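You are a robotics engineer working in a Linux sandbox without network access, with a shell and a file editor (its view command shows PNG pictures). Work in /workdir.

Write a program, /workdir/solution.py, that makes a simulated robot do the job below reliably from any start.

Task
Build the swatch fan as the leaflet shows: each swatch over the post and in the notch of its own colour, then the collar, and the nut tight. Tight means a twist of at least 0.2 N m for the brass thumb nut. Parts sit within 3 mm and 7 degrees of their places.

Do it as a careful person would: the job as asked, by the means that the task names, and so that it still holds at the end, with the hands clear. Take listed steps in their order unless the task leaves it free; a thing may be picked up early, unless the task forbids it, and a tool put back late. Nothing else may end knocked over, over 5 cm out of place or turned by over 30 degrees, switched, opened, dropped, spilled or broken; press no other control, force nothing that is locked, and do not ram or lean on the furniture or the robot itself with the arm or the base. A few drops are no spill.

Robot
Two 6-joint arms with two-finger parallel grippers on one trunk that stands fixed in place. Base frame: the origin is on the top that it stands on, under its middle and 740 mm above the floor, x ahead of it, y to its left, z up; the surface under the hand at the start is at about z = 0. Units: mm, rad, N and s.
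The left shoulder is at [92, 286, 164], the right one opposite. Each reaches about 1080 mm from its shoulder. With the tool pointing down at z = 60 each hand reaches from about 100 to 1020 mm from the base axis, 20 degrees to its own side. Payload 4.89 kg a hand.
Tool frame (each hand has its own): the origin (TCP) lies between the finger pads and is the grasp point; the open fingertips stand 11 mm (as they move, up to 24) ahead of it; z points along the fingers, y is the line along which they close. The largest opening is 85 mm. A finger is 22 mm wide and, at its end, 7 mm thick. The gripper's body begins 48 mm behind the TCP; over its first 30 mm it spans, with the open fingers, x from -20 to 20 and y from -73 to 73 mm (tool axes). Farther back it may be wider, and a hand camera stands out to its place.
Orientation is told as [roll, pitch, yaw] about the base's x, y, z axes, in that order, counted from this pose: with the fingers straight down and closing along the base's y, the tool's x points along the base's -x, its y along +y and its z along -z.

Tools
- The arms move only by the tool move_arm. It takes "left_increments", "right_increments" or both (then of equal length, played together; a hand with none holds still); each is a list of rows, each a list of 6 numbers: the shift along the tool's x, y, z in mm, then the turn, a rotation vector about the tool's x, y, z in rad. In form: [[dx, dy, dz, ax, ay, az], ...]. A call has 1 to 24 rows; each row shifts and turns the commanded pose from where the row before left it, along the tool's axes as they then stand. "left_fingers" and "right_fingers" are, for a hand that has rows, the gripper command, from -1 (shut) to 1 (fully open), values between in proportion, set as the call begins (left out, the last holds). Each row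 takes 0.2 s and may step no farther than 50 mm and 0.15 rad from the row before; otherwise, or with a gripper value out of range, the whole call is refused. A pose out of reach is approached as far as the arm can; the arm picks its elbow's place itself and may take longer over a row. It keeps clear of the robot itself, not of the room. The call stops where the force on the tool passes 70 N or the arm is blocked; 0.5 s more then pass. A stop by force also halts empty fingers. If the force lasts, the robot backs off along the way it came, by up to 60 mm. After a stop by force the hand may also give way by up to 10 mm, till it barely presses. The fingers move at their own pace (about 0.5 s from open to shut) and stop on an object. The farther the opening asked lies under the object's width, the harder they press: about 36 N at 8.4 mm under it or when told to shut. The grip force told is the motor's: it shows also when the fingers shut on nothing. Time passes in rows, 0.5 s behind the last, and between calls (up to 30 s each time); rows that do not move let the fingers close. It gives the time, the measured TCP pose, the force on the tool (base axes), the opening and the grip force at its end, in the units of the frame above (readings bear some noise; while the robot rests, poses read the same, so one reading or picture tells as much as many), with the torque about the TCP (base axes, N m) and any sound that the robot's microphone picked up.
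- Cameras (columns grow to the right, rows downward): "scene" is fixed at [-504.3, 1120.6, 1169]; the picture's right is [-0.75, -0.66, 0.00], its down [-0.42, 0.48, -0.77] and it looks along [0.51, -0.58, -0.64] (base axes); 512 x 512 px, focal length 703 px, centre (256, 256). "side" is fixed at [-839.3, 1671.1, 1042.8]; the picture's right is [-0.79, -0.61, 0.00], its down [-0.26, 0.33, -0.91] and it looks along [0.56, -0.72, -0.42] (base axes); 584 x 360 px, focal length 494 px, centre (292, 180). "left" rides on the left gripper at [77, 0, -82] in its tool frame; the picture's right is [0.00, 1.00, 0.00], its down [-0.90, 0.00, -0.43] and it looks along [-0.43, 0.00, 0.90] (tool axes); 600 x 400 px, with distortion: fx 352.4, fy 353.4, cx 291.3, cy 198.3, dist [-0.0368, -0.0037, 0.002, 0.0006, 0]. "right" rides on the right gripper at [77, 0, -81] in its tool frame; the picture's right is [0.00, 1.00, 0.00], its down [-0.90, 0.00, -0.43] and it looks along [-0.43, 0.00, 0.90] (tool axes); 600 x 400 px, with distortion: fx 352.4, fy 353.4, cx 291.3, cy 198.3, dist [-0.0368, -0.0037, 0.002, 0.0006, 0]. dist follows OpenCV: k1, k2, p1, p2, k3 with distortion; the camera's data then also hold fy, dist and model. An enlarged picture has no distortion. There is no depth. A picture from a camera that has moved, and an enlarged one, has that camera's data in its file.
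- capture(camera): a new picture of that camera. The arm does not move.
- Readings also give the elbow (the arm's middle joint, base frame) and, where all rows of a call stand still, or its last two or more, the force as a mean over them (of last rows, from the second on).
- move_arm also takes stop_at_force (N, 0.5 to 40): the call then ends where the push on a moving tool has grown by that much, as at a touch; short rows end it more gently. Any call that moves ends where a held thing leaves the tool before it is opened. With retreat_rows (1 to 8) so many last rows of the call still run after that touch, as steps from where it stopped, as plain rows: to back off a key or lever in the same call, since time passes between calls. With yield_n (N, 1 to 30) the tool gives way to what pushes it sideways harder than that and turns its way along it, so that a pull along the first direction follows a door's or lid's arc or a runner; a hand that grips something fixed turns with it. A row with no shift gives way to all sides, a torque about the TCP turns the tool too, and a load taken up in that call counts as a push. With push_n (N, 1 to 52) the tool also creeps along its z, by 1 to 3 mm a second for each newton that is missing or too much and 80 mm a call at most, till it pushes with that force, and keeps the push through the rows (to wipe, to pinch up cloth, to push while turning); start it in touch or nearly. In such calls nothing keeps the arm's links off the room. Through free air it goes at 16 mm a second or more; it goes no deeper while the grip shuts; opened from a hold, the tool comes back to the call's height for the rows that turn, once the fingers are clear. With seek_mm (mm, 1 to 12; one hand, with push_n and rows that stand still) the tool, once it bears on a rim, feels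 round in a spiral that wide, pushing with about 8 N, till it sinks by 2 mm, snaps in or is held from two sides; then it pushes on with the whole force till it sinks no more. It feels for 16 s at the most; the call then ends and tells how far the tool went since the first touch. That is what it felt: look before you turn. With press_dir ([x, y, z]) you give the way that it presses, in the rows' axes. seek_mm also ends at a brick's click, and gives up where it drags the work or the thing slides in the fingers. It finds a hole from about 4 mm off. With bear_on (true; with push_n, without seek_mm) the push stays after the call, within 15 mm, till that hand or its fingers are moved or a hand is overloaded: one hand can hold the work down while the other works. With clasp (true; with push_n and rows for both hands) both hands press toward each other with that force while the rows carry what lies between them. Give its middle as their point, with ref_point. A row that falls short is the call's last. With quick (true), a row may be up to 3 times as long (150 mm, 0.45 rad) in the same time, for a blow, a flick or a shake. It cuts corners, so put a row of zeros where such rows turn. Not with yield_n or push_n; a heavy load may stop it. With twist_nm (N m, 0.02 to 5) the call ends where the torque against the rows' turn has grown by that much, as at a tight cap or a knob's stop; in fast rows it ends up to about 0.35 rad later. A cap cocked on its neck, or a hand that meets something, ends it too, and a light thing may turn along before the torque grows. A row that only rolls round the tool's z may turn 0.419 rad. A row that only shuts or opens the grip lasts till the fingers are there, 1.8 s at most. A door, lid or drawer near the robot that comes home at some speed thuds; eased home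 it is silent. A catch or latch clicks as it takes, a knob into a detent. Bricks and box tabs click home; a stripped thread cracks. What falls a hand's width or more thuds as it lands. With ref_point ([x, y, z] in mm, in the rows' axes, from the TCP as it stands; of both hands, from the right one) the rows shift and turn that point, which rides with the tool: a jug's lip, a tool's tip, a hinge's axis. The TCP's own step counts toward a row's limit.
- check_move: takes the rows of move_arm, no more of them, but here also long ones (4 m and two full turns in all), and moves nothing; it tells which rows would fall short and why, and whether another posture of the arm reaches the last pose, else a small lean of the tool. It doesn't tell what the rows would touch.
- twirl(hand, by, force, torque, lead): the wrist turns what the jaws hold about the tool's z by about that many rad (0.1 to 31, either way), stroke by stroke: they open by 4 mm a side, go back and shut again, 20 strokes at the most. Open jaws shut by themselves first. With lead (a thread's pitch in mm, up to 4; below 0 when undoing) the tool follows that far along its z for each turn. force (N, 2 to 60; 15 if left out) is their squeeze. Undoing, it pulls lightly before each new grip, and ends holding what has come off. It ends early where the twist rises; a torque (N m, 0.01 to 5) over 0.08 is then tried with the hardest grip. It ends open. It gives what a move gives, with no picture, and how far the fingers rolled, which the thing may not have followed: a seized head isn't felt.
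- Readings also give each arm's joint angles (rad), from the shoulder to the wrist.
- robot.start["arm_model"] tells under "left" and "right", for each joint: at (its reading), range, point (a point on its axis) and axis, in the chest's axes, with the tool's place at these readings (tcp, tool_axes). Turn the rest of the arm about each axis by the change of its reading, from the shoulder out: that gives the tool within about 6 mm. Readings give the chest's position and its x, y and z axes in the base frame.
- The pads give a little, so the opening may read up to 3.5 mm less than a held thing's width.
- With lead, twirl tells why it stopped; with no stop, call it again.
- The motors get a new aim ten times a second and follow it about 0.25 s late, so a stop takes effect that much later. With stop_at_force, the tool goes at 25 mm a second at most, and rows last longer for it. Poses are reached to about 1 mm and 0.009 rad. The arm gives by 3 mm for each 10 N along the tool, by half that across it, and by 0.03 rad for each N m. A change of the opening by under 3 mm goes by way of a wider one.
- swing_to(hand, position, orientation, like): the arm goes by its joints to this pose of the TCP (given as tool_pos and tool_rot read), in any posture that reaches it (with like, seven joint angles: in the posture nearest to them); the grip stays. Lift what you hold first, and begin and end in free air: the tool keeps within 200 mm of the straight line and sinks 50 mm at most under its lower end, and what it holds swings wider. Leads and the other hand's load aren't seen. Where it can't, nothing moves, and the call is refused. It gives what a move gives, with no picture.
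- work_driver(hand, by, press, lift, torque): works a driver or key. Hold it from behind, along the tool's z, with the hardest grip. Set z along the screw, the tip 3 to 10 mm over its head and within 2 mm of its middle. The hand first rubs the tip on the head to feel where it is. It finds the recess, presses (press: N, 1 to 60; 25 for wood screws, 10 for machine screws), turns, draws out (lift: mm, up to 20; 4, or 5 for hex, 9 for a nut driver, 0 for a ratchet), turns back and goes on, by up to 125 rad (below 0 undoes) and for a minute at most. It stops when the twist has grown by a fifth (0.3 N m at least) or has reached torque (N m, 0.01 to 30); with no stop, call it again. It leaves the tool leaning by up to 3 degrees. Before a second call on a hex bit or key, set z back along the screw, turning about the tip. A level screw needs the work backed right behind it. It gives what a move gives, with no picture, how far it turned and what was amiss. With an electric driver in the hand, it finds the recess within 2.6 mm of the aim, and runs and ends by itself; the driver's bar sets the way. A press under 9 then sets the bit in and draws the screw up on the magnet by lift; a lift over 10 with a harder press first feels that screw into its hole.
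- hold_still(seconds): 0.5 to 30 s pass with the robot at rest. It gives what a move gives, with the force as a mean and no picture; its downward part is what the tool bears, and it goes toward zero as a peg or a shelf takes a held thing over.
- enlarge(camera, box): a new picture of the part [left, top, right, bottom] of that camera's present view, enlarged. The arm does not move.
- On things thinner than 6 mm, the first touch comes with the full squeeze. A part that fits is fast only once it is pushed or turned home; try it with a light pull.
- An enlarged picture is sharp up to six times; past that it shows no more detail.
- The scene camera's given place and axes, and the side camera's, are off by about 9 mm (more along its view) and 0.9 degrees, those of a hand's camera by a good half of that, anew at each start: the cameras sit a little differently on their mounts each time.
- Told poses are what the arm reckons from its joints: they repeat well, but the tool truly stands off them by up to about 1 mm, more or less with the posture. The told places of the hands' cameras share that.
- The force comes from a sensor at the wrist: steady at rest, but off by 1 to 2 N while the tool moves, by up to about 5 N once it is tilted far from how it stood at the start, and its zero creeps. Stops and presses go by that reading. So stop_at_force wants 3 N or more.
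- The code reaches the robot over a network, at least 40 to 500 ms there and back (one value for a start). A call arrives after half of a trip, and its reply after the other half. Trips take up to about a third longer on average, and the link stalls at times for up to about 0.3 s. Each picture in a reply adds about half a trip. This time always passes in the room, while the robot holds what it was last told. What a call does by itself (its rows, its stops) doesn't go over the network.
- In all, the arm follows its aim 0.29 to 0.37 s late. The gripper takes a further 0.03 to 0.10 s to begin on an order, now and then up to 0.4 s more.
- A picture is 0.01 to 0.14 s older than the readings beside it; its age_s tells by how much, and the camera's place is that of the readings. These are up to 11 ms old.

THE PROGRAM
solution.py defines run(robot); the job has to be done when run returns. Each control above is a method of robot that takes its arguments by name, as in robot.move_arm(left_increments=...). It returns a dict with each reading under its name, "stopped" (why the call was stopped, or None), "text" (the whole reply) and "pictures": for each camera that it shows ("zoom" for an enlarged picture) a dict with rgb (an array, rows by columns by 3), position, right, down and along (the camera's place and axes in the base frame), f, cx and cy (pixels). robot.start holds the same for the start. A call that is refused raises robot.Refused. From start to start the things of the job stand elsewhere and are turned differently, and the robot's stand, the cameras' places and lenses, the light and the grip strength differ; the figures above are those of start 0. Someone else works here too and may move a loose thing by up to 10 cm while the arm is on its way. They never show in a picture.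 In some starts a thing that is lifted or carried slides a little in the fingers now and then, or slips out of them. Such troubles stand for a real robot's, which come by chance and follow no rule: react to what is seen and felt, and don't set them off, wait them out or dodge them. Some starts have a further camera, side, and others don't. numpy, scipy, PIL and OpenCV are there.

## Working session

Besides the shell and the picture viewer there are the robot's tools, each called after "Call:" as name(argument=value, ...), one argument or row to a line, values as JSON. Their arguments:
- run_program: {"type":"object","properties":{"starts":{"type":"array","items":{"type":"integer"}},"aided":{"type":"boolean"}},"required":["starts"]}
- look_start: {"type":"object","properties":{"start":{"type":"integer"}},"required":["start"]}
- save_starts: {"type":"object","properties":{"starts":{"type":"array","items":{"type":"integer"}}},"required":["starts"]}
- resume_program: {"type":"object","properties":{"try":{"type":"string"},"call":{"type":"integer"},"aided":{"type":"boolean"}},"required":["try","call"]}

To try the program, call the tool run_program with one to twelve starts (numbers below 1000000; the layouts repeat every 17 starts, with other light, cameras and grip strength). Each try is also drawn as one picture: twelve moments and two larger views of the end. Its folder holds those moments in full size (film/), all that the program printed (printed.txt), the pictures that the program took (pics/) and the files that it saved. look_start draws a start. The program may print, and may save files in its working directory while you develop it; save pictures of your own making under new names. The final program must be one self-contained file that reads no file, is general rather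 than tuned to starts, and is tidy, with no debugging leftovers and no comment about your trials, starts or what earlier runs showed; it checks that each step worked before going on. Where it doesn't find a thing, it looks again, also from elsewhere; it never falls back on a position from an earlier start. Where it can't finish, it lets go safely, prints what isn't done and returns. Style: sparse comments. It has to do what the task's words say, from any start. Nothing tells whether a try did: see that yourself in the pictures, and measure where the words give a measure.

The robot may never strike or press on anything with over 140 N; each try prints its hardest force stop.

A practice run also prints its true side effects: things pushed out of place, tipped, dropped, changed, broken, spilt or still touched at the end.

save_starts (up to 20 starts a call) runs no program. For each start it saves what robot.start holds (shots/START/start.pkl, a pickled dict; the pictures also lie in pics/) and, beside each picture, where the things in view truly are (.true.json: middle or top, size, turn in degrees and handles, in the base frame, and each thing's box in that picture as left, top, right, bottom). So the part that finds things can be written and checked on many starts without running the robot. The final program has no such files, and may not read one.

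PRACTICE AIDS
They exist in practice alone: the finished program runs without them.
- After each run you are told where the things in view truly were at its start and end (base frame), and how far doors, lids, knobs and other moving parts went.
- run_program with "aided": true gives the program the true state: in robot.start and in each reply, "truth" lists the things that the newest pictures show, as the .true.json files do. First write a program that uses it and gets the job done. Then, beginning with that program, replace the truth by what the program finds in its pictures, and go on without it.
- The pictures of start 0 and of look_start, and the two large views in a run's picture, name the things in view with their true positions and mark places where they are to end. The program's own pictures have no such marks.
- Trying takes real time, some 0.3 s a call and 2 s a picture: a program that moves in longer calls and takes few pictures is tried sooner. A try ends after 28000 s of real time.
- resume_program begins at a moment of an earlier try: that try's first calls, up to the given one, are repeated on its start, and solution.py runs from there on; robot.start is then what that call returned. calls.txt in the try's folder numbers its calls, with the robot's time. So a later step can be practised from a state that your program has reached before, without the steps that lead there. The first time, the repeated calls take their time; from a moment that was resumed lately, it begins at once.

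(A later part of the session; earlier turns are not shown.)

```bash
cd /workdir; cat dev/arm.py; cat dev/parts.py; cat dev/exp.py; cat solution.py; cat dev/draw.py dev/sheet.py
```

```text
DOWN = np.diag([-1.0, 1.0, -1.0])
WRIST, SIDEWAYS, TWIST_LIMIT = 242.0, 133.3, 3.0
SAFE_Z = 165.0
TIPS = [0, 22, 43, 64, 85], [24.0, 23.6, 21.6, 17.6, 11.0]


def tool_rot(yaw, pitch=0.0):
    return about_z(yaw) @ turn([0, pitch, 0]) @ DOWN


def lean_of(axis):
    """The shortest turn that takes straight up to this axis."""
    v = np.cross(UP, axis)
    return v / max(np.linalg.norm(v), 1e-9) * math.atan2(np.linalg.norm(v), axis[2])


def lean_and_yaw(rot):
    lean = lean_of(-rot[:, 2])
    level = turn(-lean) @ rot @ DOWN
    return lean, math.atan2(level[1, 0], level[0, 0])


def rotvec(rot):
    return Rotation.from_matrix(rot).as_rotvec()


def shifted(T, by):
    return frame(T[:3, :3], T[:3, 3] + by)


class Trouble(Exception):
    pass


class Arm:
    def __init__(self, robot, side):
        self.robot, self.side = robot, side
        self.sign = 1.0 if side == "right" else -1.0
        start = robot.start
        self.base = np.array(start["arm_model"][side]["point"][0]) + start["chest position"]
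        self.read(start)
        self.aim = self.pose.copy()
        self.camera = np.linalg.inv(self.pose) @ View(start["pictures"][side]).told
        self.lens = View(start["pictures"][side])
        self.mount = np.eye(4)
        self.calibrated = False

    def read(self, reply):
        side = self.side
        rot = Rotation.from_euler("xyz", reply[side + "_tool_rot"]).as_matrix() @ DOWN
        self.pose = frame(rot, reply[side + "_tool_pos"])
        self.width = reply[side + "_width"]
        self.force = np.array(reply[side + "_force"])
        self.moment = np.array(reply[side + "_moment"])
        self.reply = reply

    def heading(self, T):
        d = (T[:3, 3] - WRIST * T[:3, 2] - self.base)[:2]
        return math.atan2(d[1], d[0]) - self.sign * math.asin(min(1.0, SIDEWAYS / np.linalg.norm(d)))

    def twist(self, T):
        return wrap(lean_and_yaw(T[:3, :3])[1] - self.heading(T))

    def span(self, T):
        """How far the wrist stands from the base axis, and from the shoulder."""
        d = T[:3, 3] - WRIST * T[:3, 2] - self.base
        radius = np.linalg.norm(d[:2])
        return radius, math.hypot(math.sqrt(max(radius ** 2 - SIDEWAYS ** 2, 0)) - 100, d[2])

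    def reaches(self, T):
        radius, stretch = self.span(T)
        return radius > 215 and stretch < 790 and abs(self.twist(T)) < TWIST_LIMIT

    def play(self, poses, step=45.0, rest=1, **options):
        rows, at = [], self.aim
        for T in poses:
            shift, spin = T[:3, 3] - at[:3, 3], rotvec(at[:3, :3].T @ T[:3, :3])
            most = 0.4 if np.linalg.norm(spin[:2]) < 1e-6 and not shift.any() else 0.14
            n = max(1, math.ceil(np.linalg.norm(shift) / step), math.ceil(np.linalg.norm(spin) / most))
            rows += [np.r_[(at[:3, :3] @ turn(spin * i / n)).T @ shift / n, spin / n].tolist() for i in range(n)]
            at = T
        rows += [[0.0] * 6] * rest
        for i in range(0, len(rows), 24):
            self.read(self.robot.move_arm(**{self.side + "_increments": rows[i:i + 24]}, **options))
            if self.reply["stopped"]:
                break
        short = np.linalg.norm(self.pose[:3, 3] - at[:3, 3]) > 6 or \
            np.linalg.norm(rotvec(self.pose[:3, :3].T @ at[:3, :3])) > 0.05
        done = not (short or self.reply["stopped"])
        self.aim = at.copy() if done else self.pose.copy()
        return done

    def path(self, a, b):
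        """A straight way that bows round the arm's own base and unwinds the wrist within its range."""
        (lean_a, _), (lean_b, _) = lean_and_yaw(a[:3, :3]), lean_and_yaw(b[:3, :3])
        twist_a, twist_b = self.twist(a), self.twist(b)
        radii = [np.linalg.norm((T[:3, 3] - self.base)[:2]) for T in (a, b)]
        effort = abs(twist_b - twist_a + self.heading(b) - self.heading(a)) + np.linalg.norm(lean_b - lean_a)
        n = max(1, math.ceil(max(np.linalg.norm(b[:3, 3] - a[:3, 3]) / 42, effort / 0.13)))
        poses = []
        for s in np.arange(1, n) / n:
            p = a[:3, 3] + s * (b[:3, 3] - a[:3, 3])
            d = (p - self.base)[:2]
            p[:2] = self.base[:2] + unit(d) * max(np.linalg.norm(d), min(300, radii[0] + s * (radii[1] - radii[0])))
            lean = turn(lean_a + s * (lean_b - lean_a))
            yaw = self.heading(frame(lean @ DOWN, p)) + twist_a + s * (twist_b - twist_a)
            poses.append(frame(lean @ tool_rot(yaw), p))
        return poses + [b]

    def travel(self, T, level=SAFE_Z, **options):
        a, b = (shifted(P, UP * max(0.0, level - P[2, 3])) for P in (self.aim, T))
        return self.play([a] + self.path(a, b) + [T], rest=2, **options)

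    def fingers(self, width):
        self.play([], rest=3, **{self.side + "_fingers": float(np.clip(width / 42.5 - 1, -1, 1))})

    def finger_cover(self, pose):
        cover, half, tip = Model(50), self.width / 2, np.interp(self.width, *TIPS)
        for s in (-1, 1):
            for x, out, z0, z1 in ((11.6, 8.5, tip - 39, tip + 0.5), (13.0, 16, tip - 39, tip - 15), (20, 75, -70, tip - 36)):
                y = sorted((s * (half - 0.3), s * (half + out)))
                cover.solid(rect(-x, x, *y, z0), rect(-x, x, *y, z1), weights=(0, 0, 0))
        return Model().add(cover, pose)

    def look(self, points=None, margin=0.0, most=6.0):
        """A picture of the whole view, or enlarged on these points."""
        if points is None:
            pic = self.robot.capture(camera=self.side)["pictures"][self.side]
        else:
            points = np.atleast_2d(points)
            T = self.pose @ self.camera @ self.mount
            px = self.lens.pixels(points, T)
            pad = margin * self.lens.f[0] / np.linalg.norm(points.mean(0) - T[:3, 3])
            half = np.max((np.ptp(px, axis=0) / 2 + pad) / self.lens.size)
            half = self.lens.size * np.clip(half, 0.5 / most, 0.5)
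            mid = np.clip((px.min(0) + px.max(0)) / 2, half, self.lens.size - half)
            box = [int(round(v)) for v in np.r_[mid - half, mid + half]]
            pic = self.robot.enlarge(camera=self.side, box=box)["pictures"]["zoom"]
        view = View(pic, self.mount)
        self.pose = view.told @ np.linalg.inv(self.camera)
        view.tool, view.cover = self.pose, self.finger_cover(self.pose)
        view.pic = pic
        return view

    def viewpoint(self, target, distance, yaw, pitch=0.0, off=(0.0, 0.0)):
        rot = tool_rot(yaw, pitch)
        camera = self.camera @ self.mount
        sight = unit(camera[:3, :3] @ [off[0], off[1], 1.0])
        return frame(rot, np.asarray(target, float) - rot @ (camera[:3, 3] + distance * sight))
COLOURS = ["red", "orange", "yellow", "green", "blue", "purple"]
ORDER = COLOURS + ["collar", "nut"]
BOARD, RAIL, BOSS, POST, HUB = 6.0, 15.0, 18.0, 68.0, 5.0


def notch_frame(k, z=0.0):
    return frame(about_z(math.radians(50 - 20 * k)), [0, 0, z])


def stand_model():
    m = Model(1.5)
    front = [(104.7 * math.cos(a), 104.7 * math.sin(a)) for a in np.radians(np.linspace(-65.8, 65.8, 19))]
    back = [(30.6 * math.cos(a) - 1, 30.6 * math.sin(a)) for a in np.radians(np.linspace(138.4, 221.6, 7))]
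    m.solid(flat(front + back, 0), flat(front + back, 9.4), weights=(0.1, 0.1, 0.2))
    m.solid(ring(12, 10), ring(12, BOSS))
    m.solid(ring(2.85, BOSS), ring(2.85, 51.2), weights=(1, 1, 0))
    m.solid(ring(3.02, 51.2), ring(3.02, POST - 1), weights=(0.5, 1, 0))
    m.solid(ring(3.02, POST - 1), ring(2.03, POST), weights=(0, 0, 1))
    for k in range(6):
        floor = 17.1 + HUB * k
        block = Model(1.5).solid(rect(72, 82, -9.7, 9.7, 10), rect(72, 82, -9.7, 9.7, floor), weights=(1, 1, 0.3))
        for y in ((-9.7, -6.75), (6.75, 9.7)):
            block.solid(rect(72, 82, *y, floor), rect(72, 82, *y, floor + 4.95), weights=(0, 0.5, 0.2))
        m.add(block, notch_frame(k))
    return m


def washer_model(height):
    return Model().solid(ring(11.07, 0), ring(11.07, height), weights=(1, 1, 2)).circle(3.29, height, 2)


def swatch_model():
    m = washer_model(HUB)
    m.solid(rect(9, 100, -5.9, 5.9, 0.5), rect(9, 100, -5.9, 5.9, 4.2), weights=(0.3, 0, 0.3))
    half = [(100, 5), (104, 8), (116, 8), (126, 5.8), (133, 0.3)]
    nail = [(x, -y) for x, y in half] + half[::-1]
    return m.solid(flat(nail, 0.3), flat(nail, 4.0), weights=(0.05, 0, 0.05))


def nut_model():
    m = Model().solid(ring(6, 0), ring(6, 4), weights=(0, 0, 0))
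    m.solid(ring(13, 4, 12, math.pi / 12), ring(13, 13, 12, math.pi / 12), weights=(1, 0.5, 2))
    return m.circle(3.29, 13, 2)


class Thing:
    def __init__(self, name, model, top):
        self.name, self.model, self.top = name, model, top
        self.T = None
        self.placed = False

    def at(self, *point):
        return carry(self.T, point)


def slide(view, model, poses, reach, keep=1):
    """The best of these poses, each also shifted across the picture by up to reach (mm)."""
    scale = view.scale(poses[0][:3, 3])
    shrink = min(1.0, 2.0 / scale)
    small = cv2.resize(view.smooth, None, fx=shrink, fy=shrink, interpolation=cv2.INTER_AREA)
    gx, gy = (cv2.Sobel(small, cv2.CV_32F, a, 1 - a) / 8 for a in (1, 0))
    soft = 3 * np.median(np.hypot(gx, gy)) + 0.004
    span = int(reach * scale * shrink) + 1
    maps = []
    for a in np.arange(12) * math.pi / 12:
        across = np.linalg.norm(gx * math.cos(a) + gy * math.sin(a), axis=2)
        along = np.linalg.norm(gy * math.cos(a) - gx * math.sin(a), axis=2)
        response = cv2.GaussianBlur((across - along) / (np.hypot(across, along) + soft), (0, 0), 1.0)
        maps.append(np.pad(response, span))
    found = []
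    for T in poses:
        e = model.visible(carry(np.linalg.inv(T), view.eye))
        points = carry(T, e[:, :3])
        seen = view.shows(points, 1.5 / shrink)
        if seen.sum() < 12:
            continue
        px = view.pixels(points[seen])
        along = view.pixels(points[seen] + 0.2 * e[seen, 3:6] @ T[:3, :3].T) - px
        bins = np.round(np.arctan2(-along[:, 0], along[:, 1]) * 12 / math.pi).astype(int) % 12
        score = np.zeros((2 * span + 1,) * 2, np.float32)
        for (u, v), b, w in zip(np.round((px + 0.5) * shrink - 0.5).astype(int), bins, e[seen, 13]):
            score += w * maps[b][v:v + 2 * span + 1, u:u + 2 * span + 1]
        v, u = np.unravel_index(score.argmax(), score.shape)
        mid = points[seen].mean(0)
        depth = (mid - view.eye) @ view.T[:3, 2]
        moved = view.eye + depth * view.ray(view.pixels(mid) + np.array([u - span, v - span]) / shrink)
        found.append((score[v, u] / (e[seen, 13].sum() + 10), shifted(T, moved - mid)))
    return [T for _, T in sorted(found, key=lambda f: -f[0])[:keep]]


def adjust_mount(views, sights, mount):
    """Fits the camera's mount, and the poses of the things that it saw, to all views at once.

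    sights: for each thing its model and its pose as each view alone sees it (None where it wasn't seen).
    """
    spread = np.r_[6, 6, 12, 0.015, 0.015, 0.015, np.tile([20, 20, 20, 0.1, 0.1, 0.1], len(sights))]
    poses = [next(T for T in seen if T is not None) for _, seen in sights]
    pairs = [(k, v, T) for k, (_, seen) in enumerate(sights) for v, T in zip(views, seen) if T is not None]
    matches = [(k, match_edges(v, sights[k][0], T, 0.5)) for k, v, T in pairs]
    for soft, reach in ((20, 0), (5, 0), (1, 0), (0.4, 0), (0.25, 0.6), (0.15, 0.4), (0.15, 0.4)):
        for v in views:
            v.T = v.told @ mount
        if reach:
            matches = [(k, match_edges(v, sights[k][0], poses[k], reach)) for k, v, _ in pairs]
        matches = [(k, m) for k, m in matches if m]

        def errors(x):
            return np.concatenate([edge_errors(m, poses[k] @ nudge(x[6 + 6 * k:]), m["view"].told @ mount @ nudge(x))
                                   for k, m in matches])

        weights = np.concatenate([m["weight"] for _, m in matches])
        offset = np.r_[mount[:3, 3], rotvec(mount[:3, :3]), np.zeros(6 * len(sights))]
        x = solve(errors, weights * max(1.0, 4 * soft) ** 2, spread, offset, soft)
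        scatter = float(np.median(np.abs(errors(x))[weights > 0.2]))
        mount, poses = mount @ nudge(x), [T @ nudge(x[6 + 6 * k:]) for k, T in enumerate(poses)]
    return mount, poses, scatter
import pickle
for f in ("core","arm","parts","draw"): exec(open(f"/workdir/dev/{f}.py").read())
np.set_printoptions(precision=2, suppress=True, linewidth=160)
SW,ST,CO,NU=swatch_model(),stand_model(),washer_model(8),nut_model()
n_=[0]
def save(v,items,tag):
    n_[0]+=1; Image.fromarray(overlay(v,items)).save(f"dbg_{n_[0]:03d}_{tag}.png")
def truth_pose(t):
    c=np.array(t["centre"]); R=about_z(math.radians(t["yaw"]+90))
    if t["name"]=="swatch stand": return frame(R,c-36.5*R[:,0]-[0,0,34])
    if t["name"].endswith("swatch"): return frame(R,c-61*R[:,0]-[0,0,3])
    return frame(R,c-[0,0,t["size"][2]/2])
def calibrate(a,T0):
    hub=T0[:3,3]; h=a.heading(frame(DOWN,hub)); V=[];seen=[]
    for tw,pitch,dist,off in [(0,0,290,(0,-.25)),(0,0,140,(0,0)),(1.5,-.45,190,(.3,-.2)),(2.8,0,160,(0,0)),(-1.5,0,250,(-.35,-.1)),(-1.5,-.45,170,(0,0))]:
        ok=a.travel(a.viewpoint(hub,dist,h+tw,pitch,off),level=110)
        v=a.look(carry(T0,[[0,0,0],[70,0,0]]),25)
        c=slide(v,SW,[shifted(T0,unit(hub-v.eye)*d) for d in range(-18,19,6)],15)[0]
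        T,q=fit([v],SW,c,[5,5,10,.03,.03,.05]); V.append(v); seen.append(T); print(ok,T[:3,3],q)
    a.mount,poses,sc=adjust_mount(V,[(SW,seen)],np.eye(4))
    print("mount",a.mount[:3,3],np.degrees(rotvec(a.mount[:3,:3])),poses[0][:3,3],sc)
    return poses[0]
def rep(a,tag): print(tag,"t",a.reply["t"],a.pose[:3,3],"w",a.width,"F",a.force,"M",a.moment,a.reply["stopped"])
def settle(a,T,tol=0.3):
    for i in range(5):
        e=T[:3,3]-a.pose[:3,3]
        if np.linalg.norm(e)<tol: break
        a.play([shifted(a.aim,e*0.8)])
    print("  settled",i,T[:3,3]-a.pose[:3,3])
def settle(a,T,H=np.eye(4),tol=0.3):
    for i in range(5):
        P=a.pose@H; e=T[:3,3]-P[:3,3]; r=rotvec(T[:3,:3]@P[:3,:3].T)
        if np.linalg.norm(e)<tol and np.linalg.norm(r)<0.006: break
        C=frame(turn(0.8*r),P[:3,3]+0.8*e)@frame(pos=-P[:3,3]) if np.linalg.norm(r)>0.006 else frame(pos=0.8*e)
        a.play([C@a.aim])
        if i==0: print("  first",e,np.degrees(r))
    P=a.pose@H; print("  settled",i,T[:3,3]-P[:3,3],np.degrees(rotvec(T[:3,:3]@P[:3,:3].T)))
exec(open("/workdir/dev/exp.py").read())
def run(robot):
    truth={t["name"]:truth_pose(t) for t in robot.start["truth"]}
    arms={s:Arm(robot,s) for s in ("left","right")}
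    a,o=arms["right"],arms["left"]
    o.travel(frame(tool_rot(0.5),[400,600,220]))
    T=calibrate(a,truth["red swatch"])
    for name,skew,along in (("red",0,0),("blue",11.25,0),("purple",7.5,0),("orange",0,45),("red",15,0)):
        T=truth[name+" swatch"]; a.fingers(34 if not along else 22)
        G=lambda T,up: frame(T[:3,:3]@tool_rot(math.radians(skew)),carry(T,[along,0,23.0+up]))
        a.travel(shifted(G(T,45),[25,0,0])); v=a.look(carry(T,[[0,0,0],[60,0,0]]),18)
        T,q=fit([v],SW,slide(v,SW,[T],8)[0],[5,5,1,.005,.005,.05]); print("=====",name,skew,along,T[:3,3],q)
        T=frame(about_z(math.atan2(T[1,0],T[0,0])),T[:3,3])
        a.play([G(T,6)]); settle(a,G(T,6),tol=0.7)
        if along: a.play([G(T,0)],step=3)
        else:
            a.play([shifted(a.aim,[0,0,-9])],step=0.8,stop_at_force=3); print("touch at",a.pose[2,3]-T[2,3]); a.aim=frame(G(T,0)[:3,:3],a.aim[:3,3]); a.play([shifted(a.aim,[0,0,0.8])])
        a.fingers(0); rep(a,"shut"); print(a.reply["right_gripper_force"]); back=a.aim.copy()
        H0=np.linalg.inv(G(np.eye(4),0))
        def held(H,tag):
            v=a.look(carry(a.pose@H,[[0,0,0],[40,0,0]]),16)
            P,q=fit([v],SW,slide(v,SW,[v.tool@H@frame(turn([0,p,y])) for p in (0,.1) for y in (-.1,0,.1)],4)[0],[3,3,3,.1,.1,.1],reaches=(1.5,1,.7,.4,.3,.3)); H=np.linalg.inv(v.tool)@P
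            D=np.linalg.inv(H0)@H; print("held",tag,D[:3,3],np.degrees(rotvec(D[:3,:3])),round(q,2),a.width); save(v,[(SW,P)],"held"); return H
        H=held(H0,"shut")
        a.play([shifted(a.aim,[0,0,40])],step=15,rest=2); H=held(H,"lift")
        for p,y in (([330,0,150],2.0),([330,-200,150],-1),([330,100,150],0)):
            a.travel(frame(tool_rot(y),p)); H=held(H,"carry")
        a.travel(shifted(T@np.linalg.inv(H),[0,0,8])); a.play([shifted(a.aim,[0,0,-10])],step=1,stop_at_force=3); a.fingers(34 if not along else 22); a.play([shifted(a.aim,[0,0,30])])
import numpy as np, cv2
from PIL import Image
def overlay(view, items, gamma=0.7, color=(0,255,0)):
    im=(255*(view.rgb/255.)**gamma).astype(np.uint8).copy()
    for model,T in items:
        e=model.visible((np.linalg.inv(T)@np.r_[view.eye,1])[:3])
        P=e[:,:3]@T[:3,:3].T+T[:3,3]
        if not len(P): continue
        P=P[view.shows(P)]
        for u,v in view.pixels(P): cv2.circle(im,(int(round(u*16)),int(round(v*16))),12,color,-1,cv2.LINE_AA,4)
    return im
def sheet(ims,out,cols=2):
    w=max(i.shape[1] for i in ims); h=max(i.shape[0] for i in ims)
    W=Image.new('RGB',(w*cols,h*((len(ims)+cols-1)//cols)))
    for k,i in enumerate(ims): W.paste(Image.fromarray(i),((k%cols)*w,(k//cols)*h))
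    W.save(out)
import sys
from PIL import Image
out, cols, *fs = sys.argv[1:]
cols=int(cols)
ims=[Image.open(f).convert('RGB') for f in fs]
w=max(i.width for i in ims); h=max(i.height for i in ims)
W=Image.new('RGB',(w*cols,h*((len(ims)+cols-1)//cols)))
for k,i in enumerate(ims): W.paste(i,((k%cols)*w,(k//cols)*h))
W.save(out)
```

```bash
cd /workdir; for s in 5 1 8; do echo == $s; cat runs/008_start$s/printed.txt | head -70; done; ls runs/008_start5 runs/008_start5/*/ | head -80; nproc; free -g
```

```text
== 5
True [ 342.42 -219.32   13.1 ] 0.516268589906982
True [ 342.51 -219.38   11.57] 0.5176801280795817
True [ 337.71 -212.27   12.7 ] 0.7264008107186337
True [ 334.49 -218.47   11.84] 0.4243690865746735
True [ 338.55 -222.84   11.43] 0.6019303246141452
True [ 338.96 -224.79   14.15] 0.6986276836238862
mount [ 0.17 -1.89 -6.47] [-0.05  0.25 -0.49] [ 338.44 -219.52   16.02] 0.10906690680621882
===== red 0 0 [ 338.72 -219.6    16.01] 0.6017263052057942
  settled 0 [ 0.12 -0.1   0.31] [ 0.    0.11 -0.17]
touch at 21.9922192574833
shut t 43.8 [ 338.3 -219.3   39.1] w 22.1 F [-0.3 -0.2  0.1] M [ 0.03 -0.06  0.  ] None
39.3
held shut [0.09 0.51 1.31] [-1.78  0.68 -0.94] 0.52 22.1
held lift [ 1.18  0.55 -0.06] [-1.72 -0.85 -0.93] 0.54 22.1
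held carry [0.69 0.57 0.53] [-1.66  0.43 -0.75] 0.74 22.1
held carry [0.52 0.55 0.8 ] [-1.53  0.16 -1.  ] 0.59 22.1
held carry [ 1.38  0.57 -0.37] [-1.48 -0.78 -0.9 ] 0.59 22.1
===== blue 11.25 0 [ 338.57 -279.69   15.98] 0.5237263549390304
  settled 0 [ 0.37 -0.19 -0.52] [ 0.01  0.24 -0.15]
touch at 22.420205382736626
shut t 83.0 [ 338.2 -279.5   38.9] w 21.6 F [ 0.2 -0.2 -0.2] M [0.03 0.02 0.  ] None
39.9
held shut [0.08 0.56 0.88] [-1.55  0.59 -1.08] 0.64 21.6
held lift [ 0.86  0.68 -0.09] [-1.5  -0.76 -1.36] 0.55 21.6
held carry [0.7  0.78 0.36] [-0.8   0.64 -1.35] 0.81 21.3
held carry [0.67 0.68 0.44] [-1.31  0.18 -1.87] 0.7 21.3
held carry [0.7  0.6  0.35] [-1.57  0.01 -3.75] 0.57 21.3
===== purple 7.5 0 [338.7  160.33  16.14] 0.64243060955335
  first [-1.1   0.23 -0.06] [-0.23  0.03 -0.07]
  settled 1 [-0.3  -0.17 -0.26] [-0.23  0.03 -0.07]
touch at 22.364000975293468
shut t 125.3 [339.  160.9  39.2] w 21.6 F [ 0.3 -0.3  0. ] M [0.03 0.05 0.01] None
39.6
held shut [-0.71  0.46  1.48] [-1.84  0.91 -0.91] 0.48 21.6
held lift [0.4  0.55 0.02] [-1.94 -0.06 -1.02] 0.57 21.6
held carry [0.06 0.6  0.51] [-1.71  0.42 -1.02] 0.72 21.6
Traceback (most recent call last):
  File "solution.py", line 27, in run
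    a.travel(frame(tool_rot(y),p)); H=held(H,"carry")
                                      ~~~~^^^^^^^^^^^
  File "solution.py", line 22, in held
    P,q=fit([v],SW,slide(v,SW,[v.tool@H@frame(turn([0,p,y])) for p in (0,.1) for y in (-.1,0,.1)],4)[0],[3,3,3,.1,.1,.1],reaches=(1.5,1,.7,.4,.3,.3)); H=np.linalg.inv(v.tool)@P
                   ~~~~~~~~~~~~~~~~~~~~~~~~~~~~~~~~~~~~~~~~~~~~~~~~~~~~~~~~~~~~~~~~~~~~~~~~~~~~~~~~~^^^
IndexError: list index out of range
== 1
True [ 316.53 -223.49   10.13] 0.5174570204132835
True [ 316.64 -221.56    9.41] 0.6366937710372218
True [ 313.77 -212.59   10.5 ] 0.7447346751201724
True [ 309.86 -217.22   10.06] 0.5150160383242989
True [ 310.55 -224.37   11.17] 0.7667935169933097
True [ 312.21 -226.17   12.29] 0.7272063598845355
mount [ 0.86  0.76 -7.69] [0.14 0.56 0.4 ] [ 312.74 -220.02   17.38] 0.10631719372117956
===== red 0 0 [ 313.32 -220.21   15.7 ] 0.6641959976924635
  first [-0.68 -0.31  0.7 ] [-0.12  0.11 -0.14]
  settled 3 [ 0.12  0.39 -0.4 ] [-0.12  0.11 -0.14]
touch at 21.89774710854389
shut t 48.9 [ 313.2 -220.5   38.8] w 22.1 F [0.2 0.1 0.2] M [-0.02  0.03 -0.01] None
24.7
held shut [ 0.76 -1.37  1.37] [2.12 0.56 0.78] 0.57 22.1
held lift [ 1.54 -1.37  0.38] [ 2.14 -0.46  0.9 ] 0.61 22.1
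held carry [ 1.2  -1.3   0.77] [2.45 0.54 0.98] 0.79 22.1
held carry [ 1.01 -1.39  1.07] [2.23 0.53 0.84] 0.57 22.1
held carry [ 1.8  -1.43  0.37] [1.56 5.   8.34] 0.54 21.4
===== blue 11.25 0 [ 313.75 -279.98   15.86] 0.6567969013276566
  settled 0 [ 0.45  0.32 -0.24] [ 0.02 -0.11  0.06]
touch at 22.038261167553387
shut t 89.7 [ 313.5 -280.3   38.8] w 21.4 F [ 0.3  0.5 -0.4] M [-0.08  0.05 -0.01] None
25.0
held shut [ 1.57 -1.18  1.41] [0.24 0.59 0.8 ] 0.66 21.4
held lift [ 2.09 -1.08  0.76] [ 0.78 -0.2   0.75] 0.59 21.4
held carry [ 1.62 -1.04  1.43] [ 0.53  2.68 -6.1 ] 0.82 20.8
held carry [ 1.38 -1.18  1.75] [ 0.3   2.8  -8.94] 0.67 20.8
held carry [ 1.88 -1.13  1.08] [ 0.23  2.27 -9.01] 0.66 20.8
===== purple 7.5 0 [310.63 159.57  15.77] 0.7011153123033105
  first [-0.77 -0.23 -0.63] [-0.11 -0.01  0.2 ]
  settled 1 [-0.17  0.07  0.17] [-0.11 -0.01  0.2 ]
touch at 21.628889533279356
shut t 133.8 [311.1 159.2  38.5] w 21.4 F [0.7 0.  0.1] M [0.  0.1 0. ] None
24.8
held shut [ 0.48 -1.46  1.84] [-0.75  1.09  0.99] 0.59 21.4
held lift [ 1.34 -1.32  0.7 ] [-0.46  0.26  1.16] 0.64 21.4
Traceback (most recent call last):
  File "solution.py", line 27, in run
    a.travel(frame(tool_rot(y),p)); H=held(H,"carry")
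                                      ~~~~^^^^^^^^^^^
  File "solution.py", line 22, in held
    P,q=fit([v],SW,slide(v,SW,[v.tool@H@frame(turn([0,p,y])) for p in (0,.1) for y in (-.1,0,.1)],4)[0],[3,3,3,.1,.1,.1],reaches=(1.5,1,.7,.4,.3,.3)); H=np.linalg.inv(v.tool)@P
                   ~~~~~~~~~~~~~~~~~~~~~~~~~~~~~~~~~~~~~~~~~~~~~~~~~~~~~~~~~~~~~~~~~~~~~~~~~~~~~~~~~^^^
IndexError: list index out of range
== 8
True [ 327.17 -260.01   15.56] 0.5757243925980078
True [ 326.49 -259.82   14.78] 0.6697020291249491
True [ 319.53 -260.49   15.27] 0.7245065544780931
True [ 320.12 -267.65   14.88] 0.5562265655203047
True [ 329.04 -267.46   14.48] 0.7049734098040712
True [ 328.74 -266.86   16.08] 0.7268659953361167
mount [-4.11 -1.7  -2.9 ] [ 0.23 -0.08  0.22] [ 323.96 -264.4    15.63] 0.07499296166290786
===== red 0 0 [ 324.14 -264.25   16.04] 0.701399309176089
  first [-0.36 -0.15  0.64] [ 0.11 -0.   -0.12]
  settled 4 [ 0.04 -0.75 -0.16] [ 0.11 -0.   -0.12]
touch at 22.161880191335023
shut t 50.1 [ 323.6 -263.7   39. ] w 22.0 F [ 0.3 -0.7  0. ] M [0.1  0.05 0.01] None
19.5
held shut [-0.13 -0.66 -0.07] [-0.2  -0.36 -0.25] 0.61 22.0
held lift [ 0.73 -0.58 -1.11] [ 0.18 -1.37 -0.09] 0.67 22.0
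held carry [ 0.3  -0.61 -0.63] [ 0.12 -0.47 -0.12] 0.8 22.0
held carry [ 0.3  -0.6  -0.74] [-0.25  1.93 -0.47] 0.65 22.0
held carry [ 0.69 -0.57 -1.31] [ 0.02  1.61 -0.35] 0.67 22.0
===== blue 11.25 0 [ 321.81 -324.39   15.86] 0.605039792109339
  settled 0 [ 0.11 -0.09  0.16] [0.21 0.15 0.12]
touch at 22.339708778952527
shut t 89.7 [ 321.4 -324.3   39.1] w 21.6 F [-0.3 -0.2 -0.2] M [ 0.05 -0.03 -0.01] None
19.3
held shut [ 0.77 -0.43  0.5 ] [0.34 0.15 0.33] 0.67 21.6
held lift [ 1.22 -0.32 -0.04] [ 0.73 -0.45  0.23] 0.59 21.6
held carry [ 0.86 -0.39  0.38] [0.78 0.34 0.36] 0.78 21.6
held carry [ 0.46 -0.47  0.89] [0.5  0.73 0.31] 0.69 21.6
held carry [ 1.02 -0.38  0.14] [ 0.42 -0.34  0.15] 0.65 21.6
===== purple 7.5 0 [337.18 115.43  15.97] 0.7231222518852778
  first [ 0.38  0.73 -1.43] [-0.01  0.11  0.03]
  settled 1 [-0.32  0.03 -0.53] [0.   0.   0.03]
touch at 21.932587852915077
shut t 132.5 [337.2 115.4  38.8] w 21.6 F [0.  1.3 1.8] M [-0.16  0.11 -0.02] None
19.8
held shut [-0.53 -0.65  0.15] [ 1.09 -0.22  0.42] 0.55 21.6
held lift [ 0.45 -0.45 -1.12] [ 1.47 -1.16  0.47] 0.65 21.6
held carry [ 0.08 -0.48 -0.64] [ 1.53 -0.59  0.55] 0.81 21.6
held carry [-0.31 -0.58 -0.15] [ 0.94 -0.11  0.4 ] 0.7 21.6
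held carry [ 0.48 -0.42 -1.2 ] [ 1.4  -1.31  0.35] 0.69 21.6
===== orange 0 45 [339.36 175.38  15.32] 0.642165260821642
  settled 0 [-0.06 -0.15 -0.48] [-0.12 -0.11  0.19]
shut t 168.2 [384.3 173.9  38.2] w 12.1 F [-0.1 -0.2  0. ] M [ 0.03 -0.01  0.  ] None
19.7
held shut [ 0.15 -1.    0.72] [-0.33 -0.2   0.29] 0.81 12.1
held lift [ 0.18 -0.95  0.6 ] [-0.21 -0.31  0.17] 0.87 12.1
held carry [ 0.03 -0.9   1.6 ] [-0.38  2.4  -0.3 ] 0.66 12.1
held carry [ 0.13 -0.85  1.39] [-0.32  1.85  0.16] 0.85 12.1
held carry [ 0.11 -0.83  1.38] [0.   1.93 0.17] 0.8 12.1
===== red 15 0 [ 323.57 -264.08   15.93] 0.6275727016578097
  first [-1.43  0.72 -0.97] [-0.01  0.06 -0.13]
  settled 1 [-0.53 -0.08  0.23] [ 0.    0.   -0.13]
touch at 22.368573781964777
shut t 209.4 [ 324.  -263.9   39.1] w 21.2 F [0.7 0.  0.2] M [ 0.    0.1  -0.01] None
20.2
held shut [-0.02 -0.68  0.79] [-0.05  0.02  0.06] 0.68 21.2
held lift [ 0.55 -0.5   0.08] [ 0.32 -0.84 -0.12] 0.59 21.2
held carry [ 0.27 -0.55  0.41] [0.41 0.07 0.09] 0.81 21.2
Traceback (most recent call last):
  File "solution.py", line 27, in run
    a.travel(frame(tool_rot(y),p)); H=held(H,"carry")
                                      ~~~~^^^^^^^^^^^
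  File "solution.py", line 22, in held
    P,q=fit([v],SW,slide(v,SW,[v.tool@H@frame(turn([0,p,y])) for p in (0,.1) for y in (-.1,0,.1)],4)[0],[3,3,3,.1,.1,.1],reaches=(1.5,1,.7,.4,.3,.3)); H=np.linalg.inv(v.tool)@P
                   ~~~~~~~~~~~~~~~~~~~~~~~~~~~~~~~~~~~~~~~~~~~~~~~~~~~~~~~~~~~~~~~~~~~~~~~~~~~~~~~~~^^^
IndexError: list index out of range
runs/008_start5:
calls.txt
dbg_001_held.png
dbg_002_held.png
dbg_003_held.png
dbg_004_held.png
dbg_005_held.png
dbg_006_held.png
dbg_007_held.png
dbg_008_held.png
dbg_009_held.png
dbg_010_held.png
dbg_011_held.png
dbg_012_held.png
dbg_013_held.png
film
film.png
pics
printed.txt
solution.py

runs/008_start5/film/:
00_0s.png
01_13s.png
02_30s.png
03_37s.png
04_51s.png
05_63s.png
06_76s.png
07_91s.png
08_102s.png
09_109s.png
10_124s.png
11_138s.png

runs/008_start5/pics/:
000_left.json
000_left.png
000_right.json
000_right.png
000_scene.json
000_scene.png
000_side.json
000_side.png
004_zoom.json
004_zoom.png
006_zoom.json
006_zoom.png
009_zoom.json
009_zoom.png
011_zoom.json
011_zoom.png
015_zoom.json
015_zoom.png
018_zoom.json
018_zoom.png
022_zoom.json
022_zoom.png
028_zoom.json
028_zoom.png
030_zoom.json
030_zoom.png
033_zoom.json
033_zoom.png
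037_zoom.json
037_zoom.png
040_zoom.json
040_zoom.png
049_zoom.json
049_zoom.png
055_zoom.json
055_zoom.png
057_zoom.json
057_zoom.png
060_zoom.json
060_zoom.png
064_zoom.json
064_zoom.png
067_zoom.json
067_zoom.png
2
               total        used        free      shared  buff/cache   available
Mem:               3           0           3           0           0           3
Swap:              0           0           0
```

View /workdir/start0/pics/000_scene.png

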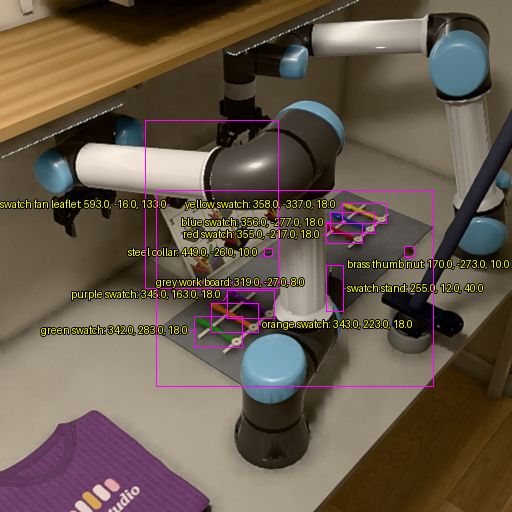

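```bash
cd /workdir; for s in 5 1 8; do echo == $s; tail -8 runs/008_start$s/calls.txt | cut -c1-400; done; python3 dev/sheet.py /tmp/a.png 3 runs/008_start8/dbg_001* runs/008_start8/dbg_003* runs/008_start8/dbg_016* runs/008_start8/dbg_018* runs/008_start1/dbg_005* runs/008_start1/dbg_009*
```

```text
== 5
64 125.3 s move_arm
65 125.4 s enlarge
66 127.5 s move_arm
67 127.5 s enlarge
68 132.5 s move_arm
69 132.6 s enlarge
70 138.2 s move_arm
71 138.3 s enlarge
== 1
65 130.9 s move_arm
66 132.2 s move_arm
67 133.8 s move_arm
68 134.0 s enlarge
69 136.1 s move_arm
70 136.3 s enlarge
71 139.7 s move_arm
72 139.8 s enlarge
== 8
111 209.4 s move_arm
112 209.5 s enlarge
113 211.5 s move_arm
114 211.5 s enlarge
115 217.0 s move_arm
116 217.1 s enlarge
117 222.5 s move_arm
118 222.6 s enlarge
```

View /tmp/a.png

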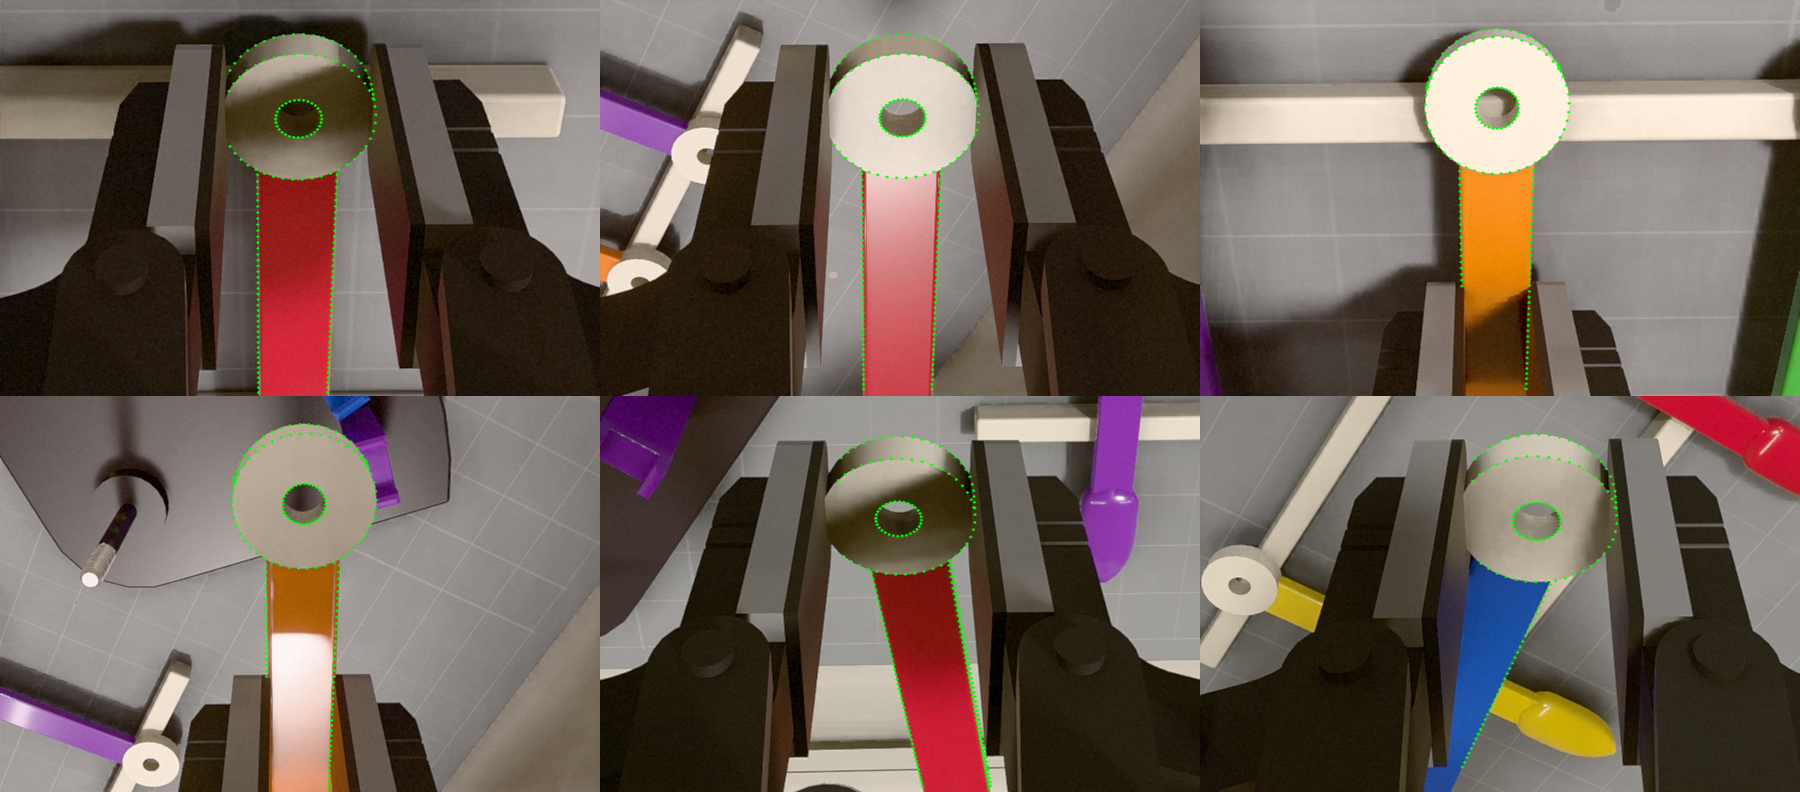

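```bash
cd /workdir
ls shots/0 shots/0/pics; python3 dev/sheet.py /tmp/a.png 3 shots/{0,1,2,3,4,5,6,7,8}/pics/*right.png
```

```text
shots/0:
pics
start.pkl

shots/0/pics:
000_left.json
000_left.png
000_left.true.json
000_right.json
000_right.png
000_right.true.json
000_scene.json
000_scene.png
000_scene.true.json
000_side.json
000_side.png
000_side.true.json
```

View /tmp/a.png

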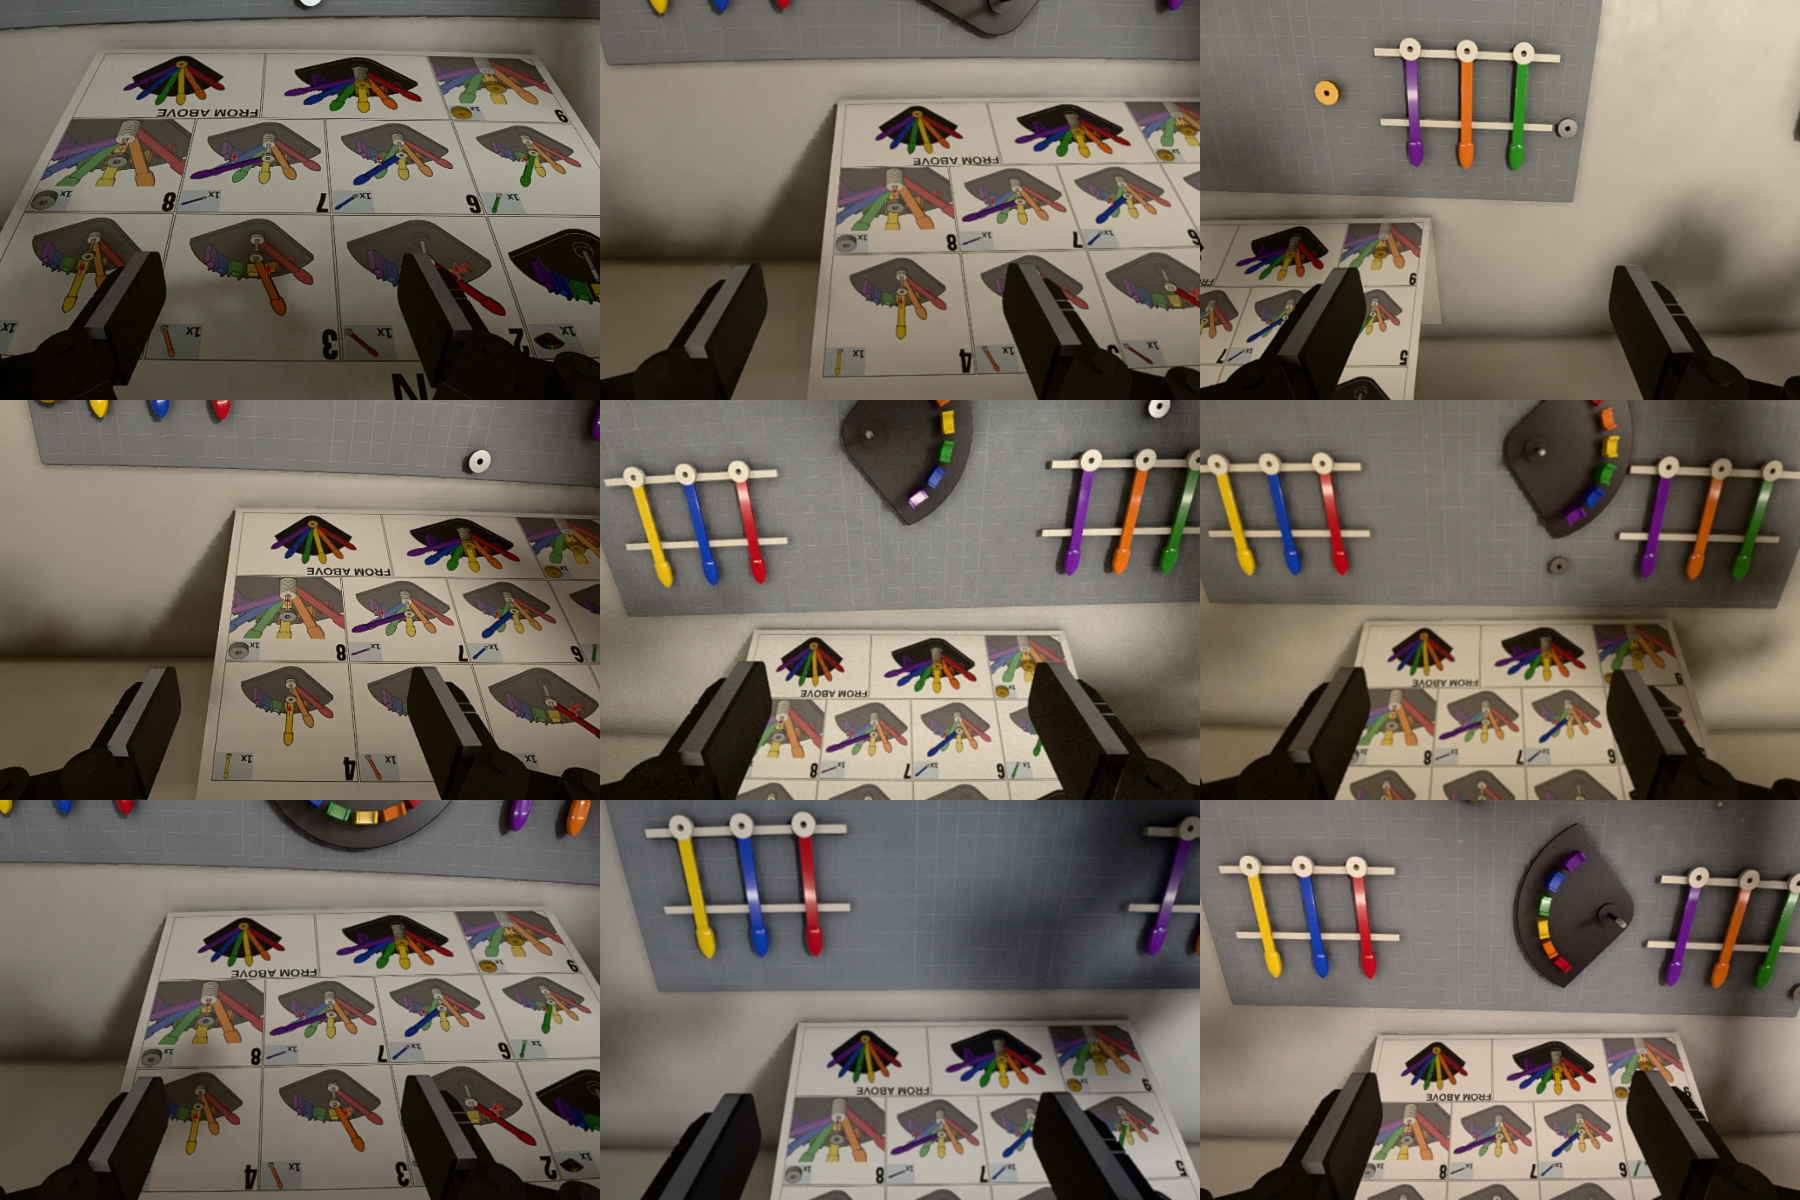

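```bash
cd /workdir; cat > /tmp/ls.py <<'E'
import json,glob,numpy as np,pickle
for s in range(17):
    T={}
    for f in glob.glob(f"shots/{s}/pics/*.true.json"):
        d=json.load(open(f)); d=d if isinstance(d,list) else d.get("things",d)
        for t in d: T[t["name"]]=t
    st=pickle.load(open(f"shots/{s}/start.pkl","rb"))
    o=f"{s:2d} "
    for n in ("grey work board","swatch stand","steel collar","brass thumb nut","swatch fan leaflet"):
        t=T.get(n); o+=(f"{n.split()[-1]} {[round(x) for x in t['centre']]} {t['yaw']:.0f} | " if t else f"{n.split()[-1]} ? | ")
    print(o, np.round(st["left_tool_pos"]), np.round(st["right_tool_pos"]), "side" in st["pictures"])
print(T["swatch stand"]); print(st["arm_model"]["right"]); print(st["text"][:1500])
E
python3 /tmp/ls.py
```

```text
 0 board [319, -27, 8] -89 | stand [255, 12, 40] -18 | collar [449, -26, 10] -79 | nut [170, -273, 10] 118 | leaflet [593, -16, 133] -90 |  [588. 410. 275.] [559. -46. 272.] True
 1 board [342, -28, 8] -90 | stand [404, -21, 40] 105 | collar [214, 26, 10] -146 | nut [207, -39, 13] 61 | leaflet [628, 39, 133] -89 |  [631. 449. 254.] [ 547. -119.  306.] True
 2 board [336, -689, 8] -93 | stand [145, -743, 38] -19 | collar [403, -324, 10] 63 | nut [358, -596, 13] 44 | leaflet ? |  [471. -60. 275.] [ 378. -415.  335.] True
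 3 board [362, 31, 8] -92 | stand [191, -17, 39] 15 | collar [496, 99, 10] 120 | nut [426, -332, 13] -173 | leaflet [645, 51, 133] -91 |  [508. 443. 309.] [553. -95. 307.] True
 4 board [365, -65, 8] -88 | stand [306, -73, 40] -2 | collar [273, 188, 10] 148 | nut [205, 75, 10] 78 | leaflet [643, -66, 133] -90 |  [540. 473. 293.] [379. -86. 338.] True
 5 board [368, -30, 8] -90 | stand [327, 49, 40] -6 | collar [458, 51, 10] 171 | nut [140, -57, 7] 131 | leaflet [635, 5, 133] -89 |  [451. 434. 296.] [387. -35. 339.] True
 6 board [359, 14, 8] -92 | stand [419, 40, 40] -100 | collar [432, 378, 10] -124 | nut [260, 59, 13] -18 | leaflet [645, 55, 133] -89 |  [516. 584. 288.] [560. -26. 304.] True
 7 board [330, 130, 8] -90 | stand [109, 187, 37] -74 | collar [281, 504, 10] 83 | nut [211, -121, 13] -29 | leaflet [619, 119, 133] -90 |  [365. 515. 251.] [388.  24. 321.] True
 8 board [361, -75, 8] -92 | stand [378, -18, 40] 180 | collar [482, 295, 10] 97 | nut [249, -132, 13] -165 | leaflet [643, -66, 133] -90 |  [586. 358. 286.] [ 372. -112.  343.] True
 9 board [375, -93, 8] -91 | stand [208, -120, 39] -158 | collar [501, 13, 10] 47 | nut [470, -231, 13] -137 | leaflet [643, -66, 133] -90 |  [515. 222. 313.] [ 339. -190.  345.] True
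10 board [368, 20, 8] -90 | stand [323, -2, 40] 31 | collar [154, 116, 4] 57 | nut [184, -264, 7] -50 | leaflet [640, -15, 133] -89 |  [490. 349. 259.] [634. -84. 246.] True
11 board [342, -87, 8] -90 | stand [267, -37, 40] -180 | collar [450, -55, 10] 180 | nut [460, -211, 13] -106 | leaflet [624, -97, 133] -85 |  [413. 234. 348.] [ 526. -196.  251.] True
12 board [299, -25, 8] -88 | stand [297, 10, 40] 30 | collar [154, 181, 10] 140 | nut [393, -173, 13] -13 | leaflet [593, -76, 133] -91 |  [393. 268. 350.] [557. -66. 285.] True
13 board [367, -87, 8] -92 | stand [414, -83, 40] -69 | collar [237, -46, 10] -91 | nut [206, -251, 10] -68 | leaflet [643, -52, 133] -91 |  [424. 214. 347.] [ 530. -183.  289.] True
14 board [272, 37, 8] -90 | stand [85, 205, 38] -113 | collar ? | nut [337, -47, 13] -54 | leaflet [543, 6, 133] -91 |  [272. 389. 351.] [472.  50. 225.] True
15 board [313, -42, 8] -90 | stand [154, -112, 40] 9 | collar [363, 344, 10] -60 | nut [242, -363, 13] 71 | leaflet [579, -46, 133] -89 |  [419. 222. 339.] [ 514. -226.  274.] True
16 board [373, -83, 8] -90 | stand [365, -69, 40] -179 | collar [409, 327, 4] 14 | nut [174, -41, 7] -172 | leaflet [638, -65, 133] -91 |  [690. 385. 267.] [ 550. -111.  259.] True
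{'name': 'swatch stand', 'centre': [365.0, -69.0, 40.0], 'size': [192.0, 137.0, 68.0], 'yaw': -179.0, 'tilt': 0, 'foot_top_z': [6.0, 74.0]}
{'at': [0.32917, 0.18867, 0.0, 1.5879, 1.77692, 1.57115, 0.32899], 'range': [[-2.96706, 2.96706], [-1.65806, 1.95477], [0.0, 0.0], [0.03491, 2.86234], [-1.15192, 4.76475], [-2.96706, 2.96706], [-3.05433, 3.05433]], 'point': [[60.0, -420.0, 0.0], [15.4, -289.4, 0.0], [15.4, -289.4, 0.0], [133.2, -387.6, 417.5], [496.3, -263.6, 337.4], [455.3, -143.4, 337.4], [549.9, -111.1, 237.4]], 'axis': [[0.0, 0.0, 1.0], [-0.3232, 0.9463, 0.0], [0.0, 0.0, 0.0], [-0.3232, 0.9463, 0.0], [0.3232, -0.9463, 0.0], [-0.9463, -0.3232, -0.0002], [0.0003, -0.0003, -1.0]], 'slides': [False, False, False, False, False, False, False], 'tcp': [550.0, -111.1, 95.3], 'tool_axes': [[-1.0, -0.0001, -0.0003], [-0.0001, 1.0, -0.0003], [0.0003, -0.0003, -1.0]]}
t: 0.0
left_tool_pos: [690.3, 385.3, 266.9]
left_tool_rot: [0.0, 0.0, 0.0]
left_force: [0.0, 0.0, 0.0]
left_moment: [0.0, 0.0, 0.0]
left_width: 85.1
left_gripper_force: 0.1
left_joint angles: [-0.159, 0.309, 0.0, 1.415, 1.724, 1.571, -0.159]
left_elbow: [189.0, 433.7, 569.1]
right_tool_pos: [550.1, -111.2, 259.4]
right_tool_rot: [0.0, 0.0, 0.0]
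right_force: [0.0, 0.0, 0.0]
right_moment: [0.0, 0.0, 0.0]
right_width: 85.1
right_gripper_force: 0.2
right_joint angles: [0.33, 0.188, 0.0, 1.588, 1.777, 1.571, 0.328]
right_elbow: [133.1, -388.0, 580.9]
chest position: [-0.0, -0.1, 163.9]
chest axes: [[1.0, 0.0, 0.0], [0.0, 1.0, 0.0], [0.0, 0.0, 1.0]]
```

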